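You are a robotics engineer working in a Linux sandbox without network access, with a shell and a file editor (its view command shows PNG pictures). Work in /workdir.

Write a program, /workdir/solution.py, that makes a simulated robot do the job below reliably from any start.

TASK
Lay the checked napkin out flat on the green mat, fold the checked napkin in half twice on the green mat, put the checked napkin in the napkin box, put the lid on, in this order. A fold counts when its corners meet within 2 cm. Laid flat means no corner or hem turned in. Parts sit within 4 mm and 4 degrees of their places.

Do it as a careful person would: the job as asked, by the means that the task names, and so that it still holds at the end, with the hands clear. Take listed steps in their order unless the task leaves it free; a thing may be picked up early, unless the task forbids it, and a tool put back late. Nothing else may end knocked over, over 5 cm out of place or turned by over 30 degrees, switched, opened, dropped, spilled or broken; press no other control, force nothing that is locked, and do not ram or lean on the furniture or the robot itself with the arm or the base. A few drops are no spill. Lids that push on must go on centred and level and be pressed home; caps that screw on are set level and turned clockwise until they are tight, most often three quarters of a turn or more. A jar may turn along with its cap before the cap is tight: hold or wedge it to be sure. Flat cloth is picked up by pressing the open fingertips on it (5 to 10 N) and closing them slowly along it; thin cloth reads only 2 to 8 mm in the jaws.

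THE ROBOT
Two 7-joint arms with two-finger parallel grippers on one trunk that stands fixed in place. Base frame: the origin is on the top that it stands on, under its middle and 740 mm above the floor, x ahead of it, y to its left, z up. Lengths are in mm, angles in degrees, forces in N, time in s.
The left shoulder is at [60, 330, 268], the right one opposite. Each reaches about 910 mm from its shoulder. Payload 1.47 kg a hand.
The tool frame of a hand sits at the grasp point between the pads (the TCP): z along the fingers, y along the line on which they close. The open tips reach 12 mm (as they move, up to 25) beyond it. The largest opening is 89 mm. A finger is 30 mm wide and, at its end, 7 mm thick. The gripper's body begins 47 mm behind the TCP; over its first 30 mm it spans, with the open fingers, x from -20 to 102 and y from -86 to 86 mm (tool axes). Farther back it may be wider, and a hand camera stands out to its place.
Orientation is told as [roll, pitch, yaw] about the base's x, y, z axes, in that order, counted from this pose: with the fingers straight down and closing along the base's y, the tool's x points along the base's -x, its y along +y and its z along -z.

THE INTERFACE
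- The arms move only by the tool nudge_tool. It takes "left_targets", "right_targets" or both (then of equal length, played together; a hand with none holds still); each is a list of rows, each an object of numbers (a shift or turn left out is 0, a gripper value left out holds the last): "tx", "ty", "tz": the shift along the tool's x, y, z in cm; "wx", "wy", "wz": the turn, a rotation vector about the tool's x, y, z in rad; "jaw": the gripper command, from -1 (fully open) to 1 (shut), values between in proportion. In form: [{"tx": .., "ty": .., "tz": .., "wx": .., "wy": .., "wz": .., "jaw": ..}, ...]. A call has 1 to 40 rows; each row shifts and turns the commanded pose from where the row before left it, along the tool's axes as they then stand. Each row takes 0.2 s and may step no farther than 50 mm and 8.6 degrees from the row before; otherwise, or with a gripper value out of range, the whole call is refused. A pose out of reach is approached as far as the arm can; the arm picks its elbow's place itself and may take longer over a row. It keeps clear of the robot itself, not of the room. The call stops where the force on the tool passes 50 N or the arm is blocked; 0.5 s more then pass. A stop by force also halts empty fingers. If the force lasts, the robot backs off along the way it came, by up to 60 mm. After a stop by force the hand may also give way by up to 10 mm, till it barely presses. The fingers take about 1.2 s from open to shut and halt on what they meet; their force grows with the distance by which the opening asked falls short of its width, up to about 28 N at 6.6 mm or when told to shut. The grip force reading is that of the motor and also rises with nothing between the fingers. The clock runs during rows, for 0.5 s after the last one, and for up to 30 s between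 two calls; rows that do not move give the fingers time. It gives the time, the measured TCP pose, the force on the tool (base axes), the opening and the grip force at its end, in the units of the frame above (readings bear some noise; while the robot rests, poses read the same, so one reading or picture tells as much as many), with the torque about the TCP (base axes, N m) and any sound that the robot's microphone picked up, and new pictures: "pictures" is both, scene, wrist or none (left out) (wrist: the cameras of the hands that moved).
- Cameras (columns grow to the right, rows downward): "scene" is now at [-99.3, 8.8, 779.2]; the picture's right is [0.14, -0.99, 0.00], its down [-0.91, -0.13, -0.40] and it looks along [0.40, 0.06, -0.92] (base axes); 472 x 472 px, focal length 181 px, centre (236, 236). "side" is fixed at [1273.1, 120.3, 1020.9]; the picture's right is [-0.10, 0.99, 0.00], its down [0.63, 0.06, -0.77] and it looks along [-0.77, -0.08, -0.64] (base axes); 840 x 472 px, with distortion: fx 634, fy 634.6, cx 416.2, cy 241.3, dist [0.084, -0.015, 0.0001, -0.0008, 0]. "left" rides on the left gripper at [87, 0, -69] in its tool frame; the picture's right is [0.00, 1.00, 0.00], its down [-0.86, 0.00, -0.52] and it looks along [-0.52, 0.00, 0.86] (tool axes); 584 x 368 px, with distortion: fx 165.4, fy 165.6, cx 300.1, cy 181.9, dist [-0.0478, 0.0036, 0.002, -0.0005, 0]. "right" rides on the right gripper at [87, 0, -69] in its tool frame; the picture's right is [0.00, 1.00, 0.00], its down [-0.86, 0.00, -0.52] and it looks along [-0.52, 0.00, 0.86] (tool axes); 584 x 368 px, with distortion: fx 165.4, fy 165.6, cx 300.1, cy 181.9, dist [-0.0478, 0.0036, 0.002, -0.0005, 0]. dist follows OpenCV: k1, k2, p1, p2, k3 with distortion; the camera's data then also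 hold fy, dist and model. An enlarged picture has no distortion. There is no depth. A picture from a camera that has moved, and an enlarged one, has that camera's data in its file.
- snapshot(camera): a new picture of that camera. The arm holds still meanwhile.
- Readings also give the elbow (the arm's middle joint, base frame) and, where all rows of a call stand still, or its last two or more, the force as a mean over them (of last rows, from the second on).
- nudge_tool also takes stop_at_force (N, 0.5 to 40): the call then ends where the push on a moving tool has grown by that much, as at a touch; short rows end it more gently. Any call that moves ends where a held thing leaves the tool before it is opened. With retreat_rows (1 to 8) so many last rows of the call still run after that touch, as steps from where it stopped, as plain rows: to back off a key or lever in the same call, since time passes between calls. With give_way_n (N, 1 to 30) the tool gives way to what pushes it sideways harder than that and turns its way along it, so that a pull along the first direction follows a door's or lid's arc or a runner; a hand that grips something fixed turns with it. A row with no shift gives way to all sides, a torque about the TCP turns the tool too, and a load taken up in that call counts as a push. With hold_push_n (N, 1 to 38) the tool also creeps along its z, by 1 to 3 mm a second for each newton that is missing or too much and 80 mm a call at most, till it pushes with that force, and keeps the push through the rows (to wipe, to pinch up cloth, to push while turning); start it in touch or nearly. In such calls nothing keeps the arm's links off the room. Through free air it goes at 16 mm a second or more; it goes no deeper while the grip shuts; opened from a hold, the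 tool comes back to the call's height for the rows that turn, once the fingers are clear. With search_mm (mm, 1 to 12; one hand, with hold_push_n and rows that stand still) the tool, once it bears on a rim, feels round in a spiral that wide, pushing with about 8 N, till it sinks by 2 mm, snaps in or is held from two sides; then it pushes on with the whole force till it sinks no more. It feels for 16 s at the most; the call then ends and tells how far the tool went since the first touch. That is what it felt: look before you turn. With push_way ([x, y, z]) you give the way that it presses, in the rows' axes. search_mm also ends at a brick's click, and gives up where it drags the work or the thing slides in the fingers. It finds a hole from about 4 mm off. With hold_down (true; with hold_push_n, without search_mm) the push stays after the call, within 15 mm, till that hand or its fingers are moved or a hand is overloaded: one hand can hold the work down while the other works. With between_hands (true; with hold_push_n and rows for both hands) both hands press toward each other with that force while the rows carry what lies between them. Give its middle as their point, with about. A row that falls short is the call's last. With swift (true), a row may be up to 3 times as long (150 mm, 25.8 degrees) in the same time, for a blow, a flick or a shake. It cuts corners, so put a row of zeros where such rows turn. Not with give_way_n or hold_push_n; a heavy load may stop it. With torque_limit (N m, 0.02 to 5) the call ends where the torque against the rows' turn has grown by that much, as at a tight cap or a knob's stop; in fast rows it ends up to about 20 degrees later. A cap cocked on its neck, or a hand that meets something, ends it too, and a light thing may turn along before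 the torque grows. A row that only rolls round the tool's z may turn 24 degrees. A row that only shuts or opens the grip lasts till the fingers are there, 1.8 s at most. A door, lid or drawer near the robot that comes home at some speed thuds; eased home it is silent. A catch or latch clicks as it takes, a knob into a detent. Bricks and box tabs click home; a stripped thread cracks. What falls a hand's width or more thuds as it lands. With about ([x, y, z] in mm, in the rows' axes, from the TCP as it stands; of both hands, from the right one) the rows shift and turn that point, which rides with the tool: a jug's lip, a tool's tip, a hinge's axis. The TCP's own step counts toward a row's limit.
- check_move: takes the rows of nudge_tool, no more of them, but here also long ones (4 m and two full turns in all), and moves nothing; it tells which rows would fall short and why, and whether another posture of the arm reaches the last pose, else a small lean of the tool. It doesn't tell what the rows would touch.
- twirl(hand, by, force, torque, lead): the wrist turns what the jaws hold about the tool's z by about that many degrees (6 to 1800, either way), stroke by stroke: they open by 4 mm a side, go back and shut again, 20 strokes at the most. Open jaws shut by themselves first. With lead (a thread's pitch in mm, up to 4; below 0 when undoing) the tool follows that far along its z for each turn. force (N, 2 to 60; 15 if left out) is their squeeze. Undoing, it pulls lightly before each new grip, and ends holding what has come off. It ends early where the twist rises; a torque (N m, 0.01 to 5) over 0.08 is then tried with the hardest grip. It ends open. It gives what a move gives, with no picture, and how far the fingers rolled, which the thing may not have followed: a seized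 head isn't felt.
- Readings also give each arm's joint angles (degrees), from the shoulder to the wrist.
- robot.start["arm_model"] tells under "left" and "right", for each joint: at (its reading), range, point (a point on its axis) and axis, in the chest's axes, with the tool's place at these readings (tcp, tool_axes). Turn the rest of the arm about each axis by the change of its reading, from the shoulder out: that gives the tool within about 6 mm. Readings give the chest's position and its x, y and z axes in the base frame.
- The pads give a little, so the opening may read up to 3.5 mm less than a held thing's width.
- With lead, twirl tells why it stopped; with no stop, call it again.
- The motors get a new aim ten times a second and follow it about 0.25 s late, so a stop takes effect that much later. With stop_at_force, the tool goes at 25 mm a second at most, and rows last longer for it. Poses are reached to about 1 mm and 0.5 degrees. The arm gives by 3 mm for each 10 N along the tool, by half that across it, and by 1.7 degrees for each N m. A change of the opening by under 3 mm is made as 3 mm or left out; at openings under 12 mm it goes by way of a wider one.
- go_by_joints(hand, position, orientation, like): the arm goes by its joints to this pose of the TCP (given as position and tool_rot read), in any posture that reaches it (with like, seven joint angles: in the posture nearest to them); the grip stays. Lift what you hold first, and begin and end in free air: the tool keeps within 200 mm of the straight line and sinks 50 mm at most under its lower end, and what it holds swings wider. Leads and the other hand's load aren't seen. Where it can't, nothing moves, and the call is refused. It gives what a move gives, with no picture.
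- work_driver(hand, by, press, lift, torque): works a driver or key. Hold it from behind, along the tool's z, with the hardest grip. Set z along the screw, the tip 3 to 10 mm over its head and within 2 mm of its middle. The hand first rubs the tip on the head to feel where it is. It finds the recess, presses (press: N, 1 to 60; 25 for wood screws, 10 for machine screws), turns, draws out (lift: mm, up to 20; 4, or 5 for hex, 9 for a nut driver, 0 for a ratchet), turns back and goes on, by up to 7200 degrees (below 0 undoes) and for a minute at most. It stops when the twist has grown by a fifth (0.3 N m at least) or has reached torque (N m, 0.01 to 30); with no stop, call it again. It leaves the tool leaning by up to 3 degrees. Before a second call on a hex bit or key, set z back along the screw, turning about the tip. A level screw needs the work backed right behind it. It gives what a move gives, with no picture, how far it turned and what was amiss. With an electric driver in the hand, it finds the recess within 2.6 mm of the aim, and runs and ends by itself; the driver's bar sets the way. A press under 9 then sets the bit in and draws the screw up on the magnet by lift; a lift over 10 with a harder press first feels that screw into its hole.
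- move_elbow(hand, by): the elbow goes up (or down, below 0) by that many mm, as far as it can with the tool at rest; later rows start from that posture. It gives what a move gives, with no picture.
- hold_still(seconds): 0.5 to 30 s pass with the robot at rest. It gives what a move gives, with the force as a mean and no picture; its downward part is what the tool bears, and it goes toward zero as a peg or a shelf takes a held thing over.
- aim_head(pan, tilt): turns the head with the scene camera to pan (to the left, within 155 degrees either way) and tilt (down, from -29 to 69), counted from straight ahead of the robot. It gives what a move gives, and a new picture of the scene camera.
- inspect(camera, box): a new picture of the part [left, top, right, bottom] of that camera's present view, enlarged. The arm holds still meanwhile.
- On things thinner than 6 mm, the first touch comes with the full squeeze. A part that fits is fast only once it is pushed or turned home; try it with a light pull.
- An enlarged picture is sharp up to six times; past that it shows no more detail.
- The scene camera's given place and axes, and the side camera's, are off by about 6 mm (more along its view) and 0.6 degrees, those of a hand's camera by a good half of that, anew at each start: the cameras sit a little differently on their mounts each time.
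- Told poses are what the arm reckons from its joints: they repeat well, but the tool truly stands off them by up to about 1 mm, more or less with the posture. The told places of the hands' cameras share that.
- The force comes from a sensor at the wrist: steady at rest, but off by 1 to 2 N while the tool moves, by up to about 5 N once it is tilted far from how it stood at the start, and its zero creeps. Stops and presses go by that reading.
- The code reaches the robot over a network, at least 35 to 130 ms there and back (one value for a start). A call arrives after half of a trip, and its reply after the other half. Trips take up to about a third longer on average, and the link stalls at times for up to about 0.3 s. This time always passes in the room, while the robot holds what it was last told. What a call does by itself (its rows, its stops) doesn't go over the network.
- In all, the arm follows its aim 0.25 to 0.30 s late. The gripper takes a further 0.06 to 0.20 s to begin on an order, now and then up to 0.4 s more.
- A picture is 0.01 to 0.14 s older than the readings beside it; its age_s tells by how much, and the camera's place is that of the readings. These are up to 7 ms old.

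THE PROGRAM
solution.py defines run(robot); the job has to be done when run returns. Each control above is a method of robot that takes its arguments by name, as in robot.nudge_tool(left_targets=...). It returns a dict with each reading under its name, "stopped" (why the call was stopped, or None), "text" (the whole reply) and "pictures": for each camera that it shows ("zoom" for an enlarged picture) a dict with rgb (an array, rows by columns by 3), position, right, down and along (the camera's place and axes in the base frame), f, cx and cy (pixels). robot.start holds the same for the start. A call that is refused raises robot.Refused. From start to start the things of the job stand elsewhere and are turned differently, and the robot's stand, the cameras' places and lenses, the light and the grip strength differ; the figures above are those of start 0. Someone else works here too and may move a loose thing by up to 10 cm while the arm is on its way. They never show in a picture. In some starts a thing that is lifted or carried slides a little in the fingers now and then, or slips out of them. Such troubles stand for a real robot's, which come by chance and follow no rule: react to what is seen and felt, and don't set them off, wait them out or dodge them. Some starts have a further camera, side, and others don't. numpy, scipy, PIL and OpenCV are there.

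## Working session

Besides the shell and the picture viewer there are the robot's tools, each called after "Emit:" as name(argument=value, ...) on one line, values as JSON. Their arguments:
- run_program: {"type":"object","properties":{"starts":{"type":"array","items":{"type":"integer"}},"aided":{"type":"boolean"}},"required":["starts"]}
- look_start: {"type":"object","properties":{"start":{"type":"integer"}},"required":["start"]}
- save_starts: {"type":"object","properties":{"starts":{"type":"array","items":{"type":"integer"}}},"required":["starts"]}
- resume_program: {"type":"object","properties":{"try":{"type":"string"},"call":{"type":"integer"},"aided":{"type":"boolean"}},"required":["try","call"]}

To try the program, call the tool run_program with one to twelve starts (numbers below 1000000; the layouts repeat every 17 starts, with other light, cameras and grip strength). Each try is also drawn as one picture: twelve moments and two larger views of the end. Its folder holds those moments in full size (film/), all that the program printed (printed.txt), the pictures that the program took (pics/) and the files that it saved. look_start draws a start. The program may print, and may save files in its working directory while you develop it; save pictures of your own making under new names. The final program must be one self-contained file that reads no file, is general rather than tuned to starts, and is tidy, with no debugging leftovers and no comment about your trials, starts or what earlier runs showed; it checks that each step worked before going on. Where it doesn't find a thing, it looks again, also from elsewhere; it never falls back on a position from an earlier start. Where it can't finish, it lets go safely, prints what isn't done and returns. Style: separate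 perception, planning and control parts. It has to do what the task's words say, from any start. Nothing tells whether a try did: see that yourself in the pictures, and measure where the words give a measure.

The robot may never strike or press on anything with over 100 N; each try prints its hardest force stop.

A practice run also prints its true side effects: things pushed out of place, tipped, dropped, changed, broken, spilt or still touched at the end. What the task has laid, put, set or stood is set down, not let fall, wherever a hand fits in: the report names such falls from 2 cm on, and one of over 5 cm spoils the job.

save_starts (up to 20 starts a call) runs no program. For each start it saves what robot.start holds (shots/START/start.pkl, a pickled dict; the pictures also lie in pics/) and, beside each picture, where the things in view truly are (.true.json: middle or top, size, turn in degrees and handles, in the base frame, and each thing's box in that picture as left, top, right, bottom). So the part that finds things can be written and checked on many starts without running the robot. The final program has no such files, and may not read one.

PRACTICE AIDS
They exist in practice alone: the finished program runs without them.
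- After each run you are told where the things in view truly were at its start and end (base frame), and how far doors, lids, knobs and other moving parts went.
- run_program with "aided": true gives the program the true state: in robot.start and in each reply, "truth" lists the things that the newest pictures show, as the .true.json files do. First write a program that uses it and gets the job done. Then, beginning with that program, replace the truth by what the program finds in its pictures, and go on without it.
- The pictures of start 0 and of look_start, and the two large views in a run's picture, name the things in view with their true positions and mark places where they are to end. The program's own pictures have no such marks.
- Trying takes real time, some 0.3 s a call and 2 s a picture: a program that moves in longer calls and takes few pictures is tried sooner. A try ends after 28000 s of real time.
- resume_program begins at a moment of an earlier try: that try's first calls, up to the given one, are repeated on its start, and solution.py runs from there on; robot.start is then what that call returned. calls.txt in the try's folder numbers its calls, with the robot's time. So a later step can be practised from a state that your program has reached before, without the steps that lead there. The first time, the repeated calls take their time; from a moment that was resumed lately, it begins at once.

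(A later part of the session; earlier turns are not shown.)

```bash
cd /workdir && wc -l src/*.py && cat src/a_base.py src/b_see.py
```

```text
  108 src/a_base.py
  454 src/b_see.py
  618 src/c_plan.py
  212 src/d_control.py
  409 src/e_job.py
 1801 total
"""Lays a napkin out flat, folds it twice, puts it in its box and puts the lid on.

The file has five parts: geometry, perception, planning, control and the job itself.
Lengths are in mm, angles in degrees, forces in N; places are in the robot's base frame.
"""
import itertools
from dataclasses import dataclass, field, replace

import cv2
import numpy as np
from scipy.optimize import least_squares
from scipy.spatial.transform import Rotation

HANDS = ('left', 'right')
SHOULDER = {'left': np.array([60., 330.]), 'right': np.array([60., -330.])}
UP = np.array([0., 0., 1.])


class Setback(Exception):
    """A step did not work out; it may be tried again after a new look."""


class GiveUp(Exception):
    """The job cannot be finished."""


# ======================================================================================
# Geometry
# ======================================================================================

def length(v):
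    return float(np.linalg.norm(v))


def unit(v):
    return np.asarray(v, float) / max(length(v), 1e-9)


def heading(v):
    return float(np.degrees(np.arctan2(v[1], v[0])))


def way(angle):
    return np.array([np.cos(np.radians(angle)), np.sin(np.radians(angle))])


def left_of(v):
    return np.array([-v[1], v[0]])


def wrap(angle, period=360):
    return (angle + period / 2) % period - period / 2


def turned(v, angle):
    c, s = way(angle)
    return np.asarray(v) @ np.array([[c, s], [-s, c]])


def normal_toward(along, toward):
    """The unit normal of a direction, on the side that `toward` points to."""
    normal = left_of(unit(along))
    return normal if normal @ toward >= 0 else -normal


def at_height(xy, z):
    xy = np.asarray(xy, float)
    return np.concatenate([xy, np.full(xy.shape[:-1] + (1,), float(z))], -1)


def distance_to_segment(points, a, b):
    share = np.clip((points - a) @ (b - a) / max((b - a) @ (b - a), 1e-9), 0, 1)
    return np.linalg.norm(points - a - np.multiply.outer(share, b - a), axis=-1)


def fit_line(points):
    """A point on the line through the points, its way from first to last, and the scatter."""
    middle = points.mean(0)
    along = np.linalg.svd(points - middle, full_matrices=False)[2][0]
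    along = along if along @ (points[-1] - points[0]) >= 0 else -along
    return middle, along, float(np.std((points - middle) @ left_of(along)))


def crossing(point_a, way_a, point_b, way_b):
    steps = np.linalg.lstsq(np.stack([way_a, -way_b], 1), point_b - point_a, rcond=None)[0]
    return point_a + steps[0] * way_a


def gap_between(a, b):
    """How far two convex polygons are apart at least; below zero where they overlap."""
    normals = [left_of(unit(q - p)) for shape in (a, b) for p, q in zip(shape, np.roll(shape, 1, 0))]
    return max(max((a @ n).min() - (b @ n).max(), (b @ n).min() - (a @ n).max()) for n in normals)


@dataclass
class Block:
    """An upright square block: the box, or the lid without its bow."""
    centre: np.ndarray
    yaw: float
    side: float
    top: float
    foot: float = 0.

    def corners(self):
        return self.centre + np.array([way(self.yaw + 45 + 90 * k) for k in range(4)]) * self.side / 2 ** .5

    def vertices(self):
        return np.vstack([at_height(self.corners(), self.foot), at_height(self.corners(), self.top)])


# ======================================================================================
# Perception
# ======================================================================================

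NAPKIN = 308.
BOX = Block(np.zeros(2), 0., side=202., top=40.)
LID = Block(np.zeros(2), 0., side=212., top=24.)
BOX_INSIDE = 196.


class View:
    """A picture with its camera; `mount` corrects the camera's place and turn in its own axes."""

    def __init__(self, picture, mount=np.zeros(6)):
        axes = np.array([picture[name] for name in ('right', 'down', 'along')], float)
        self.picture = picture
        self.origin = np.asarray(picture['position'], float) + mount[:3] @ axes
        self.axes = Rotation.from_rotvec(mount[3:], degrees=True).as_matrix() @ axes

    def project(self, points):
        lens = self.picture
        x, y, z = np.moveaxis((np.asarray(points, float) - self.origin) @ self.axes.T, -1, 0)
        z = np.where(z > 0.35 * np.hypot(x, y), z, np.nan)
        x, y = x / z, y / z
        k1, k2, p1, p2, k3 = lens.get('dist', np.zeros(5))
        r = x * x + y * y
        gain = 1 + k1 * r + k2 * r ** 2 + k3 * r ** 3
        u = x * gain + 2 * p1 * x * y + p2 * (r + 2 * x * x)
        v = y * gain + p1 * (r + 2 * y * y) + 2 * p2 * x * y
        return np.stack([lens['f'] * u + lens['cx'], lens.get('fy', lens['f']) * v + lens['cy']], -1)

    def colours(self, pixels):
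        """The colours at a grid of pixels; black outside the picture."""
        pixels = np.nan_to_num(pixels, nan=-9).astype(np.float32) - 0.5
        return cv2.remap(self.picture['rgb'].astype(np.float32), pixels[..., 0], pixels[..., 1],
                         cv2.INTER_LINEAR)


class TopView:
    """A picture mapped onto a level plane; rows run along x and columns along y."""

    def __init__(self, view, low, high, z=0., step=1.):
        self.low, self.step = np.asarray(low, float), step
        self.xy = np.stack(np.meshgrid(np.arange(low[0], high[0], step), np.arange(low[1], high[1], step),
                                       indexing='ij'), -1)
        self.rgb = view.colours(view.project(at_height(self.xy, z)))
        self.seen = self.rgb.sum(-1) > 0

    def places(self, contour):
        return self.low + contour.reshape(-1, 2)[:, ::-1] * self.step

    def inside(self, polygon):
        pixels = np.round((polygon - self.low)[:, ::-1] / self.step).astype(np.int32)
        return cv2.fillPoly(np.zeros(self.seen.shape, np.uint8), [pixels], 1) > 0

    def read(self, layer, places):
        index = np.round((places - self.low) / self.step).astype(int)
        index = np.clip(index, 0, np.array(layer.shape[:2]) - 1)
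        return layer[index[..., 0], index[..., 1]]


def greenness(rgb):
    return (rgb[..., 1] - rgb[..., 0]) / (rgb.sum(-1) + 20)


def blueness(rgb):
    return (rgb[..., 2] - np.maximum(rgb[..., 0], rgb[..., 1])) / (rgb.sum(-1) + 20)


def warmth(rgb):
    return (rgb[..., 0] - rgb[..., 2]) / (rgb.sum(-1) + 20)


def is_blue(rgb):
    return (blueness(rgb) > -0.005) & (warmth(rgb) < -0.06)


def is_green(rgb):
    return (greenness(rgb) > 0.05) & (blueness(rgb) < -0.015)


def tidy(mask, operation, size):
    kernel = cv2.getStructuringElement(cv2.MORPH_ELLIPSE, (size, size))
    return cv2.morphologyEx(mask.astype(np.uint8), operation, kernel) > 0


def largest_contour(mask):
    contours = cv2.findContours(mask.astype(np.uint8), cv2.RETR_EXTERNAL, cv2.CHAIN_APPROX_NONE)[0]
    return max(contours, key=cv2.contourArea, default=None)


# ----- mat, box and lid ---------------------------------------------------------------

TABLE_LOW, TABLE_HIGH = (-30, -780), (840, 780)


@dataclass
class Mat:
    low: np.ndarray
    high: np.ndarray

    @property
    def centre(self):
        return (self.low + self.high) / 2

    def margin(self, points):
        """How far the outermost of the points lies inside the mat."""
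        return float(min((points - self.low).min(), (self.high - points).min()))


def find_mat(view):
    top = TopView(view, TABLE_LOW, TABLE_HIGH, step=3.)
    green = tidy(is_green(cv2.GaussianBlur(top.rgb, (0, 0), 1)), cv2.MORPH_OPEN, 3)
    contour = largest_contour(tidy(green, cv2.MORPH_DILATE, 31))
    if contour is None:
        return None
    places = top.xy[green & top.inside(top.places(contour))]
    mat = Mat(np.percentile(places, 0.2, 0) - top.step, np.percentile(places, 99.8, 0) + top.step)
    return mat if min(mat.high - mat.low) > 380 else None


def find_blocks(view):
    """The rough places of the box and the lid, by name, as far as the view shows them."""
    top = TopView(view, TABLE_LOW, TABLE_HIGH, z=LID.top + 6, step=4.)
    blue = is_blue(top.rgb).astype(np.float32)
    best, best_yaw = np.zeros_like(blue), np.zeros_like(blue)
    grid = np.stack(np.meshgrid(*[np.arange(-46, 47) * top.step] * 2, indexing='ij'), -1)
    for yaw in range(0, 90, 3):
        out = np.abs(turned(grid, -yaw)).max(-1)
        rim, around = (out > 84) & (out < 105), (out > 109) & (out < 128)
        pattern = (rim / rim.sum() - 0.5 * around / around.sum()).astype(np.float32)
        match = cv2.filter2D(blue, -1, pattern, borderType=cv2.BORDER_CONSTANT)
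        best_yaw[match > best] = yaw
        best = np.maximum(best, match)
    found = {}
    for _ in range(2):
        peak = np.unravel_index(best.argmax(), best.shape)
        if best[peak] < 0.42:
            break
        centre, yaw = top.xy[peak], float(best_yaw[peak])
        name = 'lid' if has_ribbon(top, centre, yaw) else 'box'
        found.setdefault(name, replace(LID if name == 'lid' else BOX, centre=centre, yaw=yaw))
        best[np.linalg.norm(top.xy - centre, axis=-1) < 190] = 0
    return found


def has_ribbon(top, centre, yaw):
    """Whether a bright cross runs over a blue square."""
    blue = is_blue(top.rgb)
    bright = ~blue & ~is_green(top.rgb) & (top.rgb.sum(-1) > 120)
    runs, offsets = np.arange(30, 80, 4)[:, None, None], np.arange(-28, 29, 4)[None, :, None]
    arms = fields = 0
    for along in (way(yaw + 90 * k) for k in range(4)):
        arms += top.read(bright, centre + runs * along + offsets * left_of(along)).any(1).mean() > 0.7
        fields += top.read(blue, centre + (48 + offsets / 3) * (along + left_of(along))).mean() > 0.7
    return arms >= 3 and fields >= 2


def block_edges(view, block, reach):
    """Where the outline of a blue block runs in a picture, within `reach` mm of where it is expected.

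    Gives, for each find, the two vertices and the share between them, the pixel and its normal.
    """
    vertices = block.vertices()
    foot = view.origin[:2]
    shadow = foot + (vertices[:, :2] - foot) * (view.origin[2] / (view.origin[2] - vertices[:, 2:]))
    hull = cv2.convexHull(shadow.astype(np.float32), returnPoints=False)[:, 0]
    finds = []
    for a, b in zip(hull, np.roll(hull, -1)):
        if a % 4 == b % 4:
            continue
        shares = np.linspace(0.06, 0.94, 30)
        points = vertices[a] + shares[:, None] * (vertices[b] - vertices[a])
        outward = at_height(normal_toward((vertices[b] - vertices[a])[:2], points[15, :2] - block.centre), 0)
        pixels = view.project(points)
        tangent = view.project(points + unit(vertices[b] - vertices[a])) - pixels
        outer = view.project(points + outward) - pixels
        for share, pixel, along, out in zip(shares, pixels, tangent, outer):
            if np.isfinite([pixel, along, out]).all():
                normal = normal_toward(along, out)
                shift = blue_step(view, pixel, normal, max(reach * (out @ normal), 2.))
                if shift is not None:
                    finds.append((a, b, share, *(pixel + shift * normal), *normal))
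    return np.array(finds).reshape(-1, 7)


def blue_step(view, pixel, normal, reach):
    """How many pixels along a normal blue gives way to another colour, or None."""
    steps = np.arange(-reach - 3, reach + 3.01, 0.25)
    rgb = view.colours((pixel + steps[:, None] * normal)[None])[0]
    blue, lit = is_blue(rgb), rgb.sum(-1) > 45
    ends = [i for i in range(10, len(steps) - 11)
            if blue[i - 6:i + 1].all() and not blue[i + 1:i + 9].any() and lit[i + 10]]
    if not ends:
        return None
    i = min(ends, key=lambda k: abs(steps[k]))
    span = rgb[i - 9:i + 10]
    inner, outer = span[:2].mean(0), span[-2:].mean(0)
    mix = (span - inner) @ (outer - inner) / max((outer - inner) @ (outer - inner), 1.)
    return steps[i + 9] + 0.125 - 0.25 * np.clip(mix, 0, 1).sum()


def edge_misfit(view, block, finds):
    vertices = block.vertices()
    a, b = vertices[finds[:, 0].astype(int)], vertices[finds[:, 1].astype(int)]
    pixels = view.project(a + finds[:, 2:3] * (b - a))
    return np.nan_to_num(((pixels - finds[:, 3:5]) * finds[:, 5:7]).sum(1), nan=200.)


def fit_block(pictures, block, mount, calibrate=False, reaches=(30, 12, 5, 3)):
    """Fits a block to its outline in the pictures, and with `calibrate` the camera's mount too.

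    Gives the block and the mount, or None where too little of the outline agrees.
    """
    def unpack(x):
        fitted = replace(block, centre=block.centre + x[:2], yaw=block.yaw + x[2], side=block.side + x[3])
        return fitted, mount + x[4:] if calibrate else mount

    def misfit(x):
        fitted, corrected = unpack(x)
        parts = [edge_misfit(View(p, corrected), fitted, f) for p, f in zip(pictures, finds)]
        return np.concatenate(parts + [x[3:] * prior])

    prior = np.array([1.] + ([0.15] * 3 + [1.5] * 3) * calibrate)
    x = np.zeros(3 + len(prior))
    for reach in reaches:
        fitted, corrected = unpack(x)
        finds = [block_edges(View(p, corrected), fitted, reach) for p in pictures]
        if sum(map(len, finds)) < 30:
            return None
        x = least_squares(misfit, x, loss='soft_l1' if reach > 10 else 'cauchy', f_scale=0.5).x
    agreeing = np.vstack(finds)[np.abs(misfit(x)[:-len(prior)]) < 1.5]
    sides = np.bincount(agreeing[:, 0].astype(int) % 4, minlength=4)
    return unpack(x) if np.sort(sides)[1] >= 6 else None


def clutter(view, polygon, ignored):
    """The share of a patch of the table, outside an ignored one, on which something is seen to stand."""
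    top = TopView(view, polygon.min(0), polygon.max(0), step=5.)
    patch = top.inside(polygon) & ~top.inside(ignored) & (top.rgb.sum(-1) > 200)
    bare = tidy((warmth(top.rgb) > 0.05) | is_green(top.rgb), cv2.MORPH_CLOSE, 3)
    return float((patch & ~bare).sum() / top.inside(polygon).sum())


# ----- napkin -------------------------------------------------------------------------

OUTLINE_STEP = 2.


@dataclass
class Corner:
    """A tip of the cloth's outline; `quality` tells how much it looks like a corner of the napkin."""
    place: np.ndarray
    index: int
    back: np.ndarray
    ahead: np.ndarray
    angle: float
    quality: float

    @property
    def inward(self):
        return unit(self.back + self.ahead)

    @property
    def clear(self):
        return self.quality > 0.4


@dataclass
class Cloth:
    """The napkin from above; its outline runs anticlockwise."""
    top: TopView
    mask: np.ndarray
    outline: np.ndarray
    weave: np.ndarray
    corners: list = field(default_factory=list)

    @property
    def share(self):
        """How much of the flat napkin's area it covers."""
        return float(self.mask.sum() * self.top.step ** 2) / NAPKIN ** 2

    @property
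    def centre(self):
        return self.top.xy[self.mask].mean(0)

    def along_outline(self, index, start, stop):
        """The outline from `start` to `stop` mm after the point `index`; before it where negative."""
        steps = np.arange(start, stop + np.sign(stop - start), np.sign(stop - start) * OUTLINE_STEP)
        return self.outline[(index + np.round(steps / OUTLINE_STEP).astype(int)) % len(self.outline)]

    def covers(self, places):
        return self.top.read(self.mask, np.asarray(places))

    def run_to_edge(self, starts, direction):
        """How far lines from the starts mostly run before they leave the cloth."""
        steps = np.arange(0, 130, 0.5)
        on_cloth = self.covers(starts[:, None] + steps[:, None] * direction) & (steps < steps[-1])
        return float(np.median(steps[on_cloth.argmin(1)]))

    def corner_near(self, place, inward_a, inward_b, leeway=20):
        """Where the two edges meet that leave a corner near a place roughly along the given ways."""
        for depth, nearest in ((leeway + 10, leeway), (25, 10), (25, 8)):
            offsets = np.arange(nearest, nearest + 27, 3)[:, None]
            for along, across in ((inward_a, inward_b), (inward_b, inward_a)):
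                place = place + (depth - self.run_to_edge(place + depth * along + offsets * across, -along)) * along
        return place

    def weave_at(self, place, radius=30):
        near = self.weave[np.linalg.norm(self.top.xy - place, axis=-1) < radius]
        return near.sum() / (np.abs(near).sum() + 1e-6)

    def follows_checks(self, place, along):
        """From 1 where the checks round a place run with a direction to -1 where they run aslant."""
        return float((self.weave_at(place) * np.exp(-4j * np.radians(heading(along)))).real)

    def along_checks(self, place, along):
        """The run of the checks round a place that is nearest to a direction."""
        return turned(along, wrap(np.angle(self.weave_at(place), deg=True) / 4 - heading(along), 90))


def cloth_mask(top, mat):
    """Where the napkin is: told from the mat by its colour, and from the wood by its pale checks."""
    rgb = cv2.GaussianBlur(top.rgb, (0, 0), 0.8)
    depth = np.minimum((top.xy - mat.low).min(-1), (mat.high - top.xy).min(-1))
    green = is_green(rgb) & (depth > 0)
    if not green.any():
        return np.zeros_like(green)
    limit = 0.3 * np.median(greenness(rgb)[green])
    not_mat = (greenness(rgb) < limit) & (warmth(rgb) > -0.02) & (rgb.sum(-1) > 60)
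    mask = not_mat & (depth > 6)
    wood = (depth < -12) & (warmth(rgb) > 0.1)
    if wood.any():
        pale = not_mat & (depth <= 6) & (warmth(rgb) < 0.55 * np.median(warmth(rgb)[wood]))
        pale = tidy(pale, cv2.MORPH_OPEN, 9)
        mask |= tidy(mask | pale, cv2.MORPH_CLOSE, 35) & not_mat & (depth <= 6)
    for shoulder in SHOULDER.values():
        mask &= np.linalg.norm(top.xy - shoulder, axis=-1) > 95
    return tidy(tidy(mask, cv2.MORPH_OPEN, 5), cv2.MORPH_CLOSE, 5)


def find_cloth(view, mat, z=1., window=None):
    top = TopView(view, *(window or (mat.low - 30, mat.high + 30)), z)
    contour = largest_contour(cloth_mask(top, mat))
    if contour is None or cv2.contourArea(contour) < 2500:
        return None
    mask = cv2.drawContours(np.zeros(top.seen.shape, np.uint8), [contour], -1, 1, -1) > 0
    cloth = Cloth(top, mask, even_outline(top.places(contour)), weave_of(top, mask))
    cloth.corners = find_corners(cloth)
    return cloth


def even_outline(points):
    if np.sum(points[:, 0] * np.roll(points[:, 1], -1) - points[:, 1] * np.roll(points[:, 0], -1)) < 0:
        points = points[::-1]
    points = sum(np.roll(points, k, 0) for k in range(-2, 3)) / 5
    run = np.concatenate([[0], np.cumsum(np.linalg.norm(np.diff(points, axis=0), axis=1))])
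    steps = np.arange(0, run[-1], OUTLINE_STEP)
    return np.stack([np.interp(steps, run, points[:, k]) for k in range(2)], 1)


def weave_of(top, mask):
    """The run of the checks at each place: a complex number with four times their heading."""
    shade = cv2.GaussianBlur(np.log(top.rgb[..., 1:].sum(-1) + 20), (0, 0), 1.5)
    slope = cv2.Sobel(shade, cv2.CV_32F, 0, 1) + 1j * cv2.Sobel(shade, cv2.CV_32F, 1, 0)
    inner = tidy(mask, cv2.MORPH_ERODE, 11)
    strength = np.minimum(np.abs(slope), np.percentile(np.abs(slope)[mask], 85)) ** 2
    return inner * strength * np.exp(4j * np.angle(slope))


def find_corners(cloth):
    outline, span = cloth.outline, int(26 / OUTLINE_STEP)
    back, ahead = np.roll(outline, span, 0) - outline, np.roll(outline, -span, 0) - outline
    angles = np.degrees(np.arctan2(back[:, 1], back[:, 0]) - np.arctan2(ahead[:, 1], ahead[:, 0])) % 360
    sharpest = np.min([np.roll(angles, k) for k in range(-span, span + 1)], 0)
    corners = []
    for index in np.flatnonzero((angles == sharpest) & (angles < 145)):
        (a, way_a, rough_a), (b, way_b, rough_b) = (
            fit_line(cloth.along_outline(index, sign * 6, sign * 42)) for sign in (-1, 1))
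        angle = (heading(way_a) - heading(way_b)) % 360
        place = crossing(a, way_a, b, way_b)
        blunt = length(place - outline[index])
        checks = cloth.follows_checks(outline[index] + 32 * unit(way_a + way_b),
                                      turned(unit(way_a + way_b), 45))
        quality = (np.exp(-((angle - 90) / 24) ** 2 - (max(rough_a, rough_b) / 2.5) ** 2 - (blunt / 10) ** 2)
                   * np.clip(0.4 + checks, 0, 1))
        corners.append(Corner(place if blunt < 5 else outline[index], index, way_a, way_b, angle, quality))
    return corners


def outer_square(cloth):
    """The corners, anticlockwise, of the four straight lines that the outline mostly runs along."""
    rough = cv2.boxPoints(cv2.minAreaRect(cloth.outline.astype(np.float32))).astype(float)
    if left_of(rough[1] - rough[0]) @ (rough[2] - rough[1]) < 0:
        rough = rough[::-1]
    sides = list(zip(rough, np.roll(rough, -1, 0)))
    nearest = np.argmin([distance_to_segment(cloth.outline, a, b) for a, b in sides], 0)
    lines = []
    for k, (a, b) in enumerate(sides):
        points = cloth.outline[nearest == k]
        if len(points) < 10:
            return rough
        line = cv2.fitLine(points.astype(np.float32), cv2.DIST_HUBER, 0, 0.01, 0.01)[:, 0].astype(float)
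        lines.append((line[2:], line[:2]))
    return np.array([crossing(*lines[k - 1], *lines[k]) for k in range(4)])


def side_lengths(corners):
    return np.linalg.norm(np.roll(corners, -1, 0) - corners, axis=1)


def straying(cloth, corners):
    """How far the outline strays from a quadrangle."""
    to_sides = [distance_to_segment(cloth.outline, a, b) for a, b in zip(corners, np.roll(corners, -1, 0))]
    return float(np.min(to_sides, 0).max())


def shortfalls(cloth, corners):
    """How far short the outline falls of each corner of a quadrangle."""
    return np.linalg.norm(cloth.outline[:, None] - corners, axis=-1).min(0)


def unevenness(cloth):
    """By how much the outline misses that of the flat napkin; zero or less with no corner or hem turned in."""
    corners = outer_square(cloth)
    skew = abs(length(corners[0] - corners[2]) - length(corners[1] - corners[3]))
    DEV.note('flat?', side_lengths(corners), 'stray', straying(cloth, corners), 'short', shortfalls(cloth, corners), 'skew', skew, 'share', round(cloth.share, 2).__repr__())
    return max(NAPKIN - 7 - side_lengths(corners).min(), straying(cloth, corners) - 8,
               shortfalls(cloth, corners).max() - 10, (skew - 25) / 3)


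def is_folded(cloth, times):
    """Whether the outline is that of the napkin folded in half once or twice, with its edges meeting."""
    corners = outer_square(cloth)
    DEV.note('FOLD', times, side_lengths(corners), straying(cloth, corners), shortfalls(cloth, corners))
    excess = np.sort(side_lengths(corners)) - NAPKIN / np.array([2, 2, times, times])
    return -16 < excess.min() and excess.max() < 24 and excess.mean() < 14 and straying(cloth, corners) < 15


def lies_in_box(view, box):
    """Whether the twice folded napkin lies on the floor of the box, seen from above."""
    top = TopView(view, box.centre - 150, box.centre + 150, box.top)
    warm = top.inside(replace(box, side=BOX_INSIDE + 2).corners()) & (warmth(top.rgb) > -0.02)
    contour = largest_contour(tidy(warm, cv2.MORPH_OPEN, 7))
    if contour is None:
        return False
    outline = turned(top.places(contour) - box.centre, -box.yaw).astype(np.float32)
    scale = (view.origin[2] - 8) / (view.origin[2] - box.top)
    size = scale * np.array(cv2.minAreaRect(outline)[1])
    filled = scale ** 2 * cv2.contourArea(outline) / max(size.prod(), 1)
    DEV.note('PACK', size, round(filled, 2).__repr__(), np.abs(outline).max())
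    return np.abs(outline).max() < BOX_INSIDE / 2 - 1 and size.min() > 135 and size.max() < 184 and filled > 0.8
```

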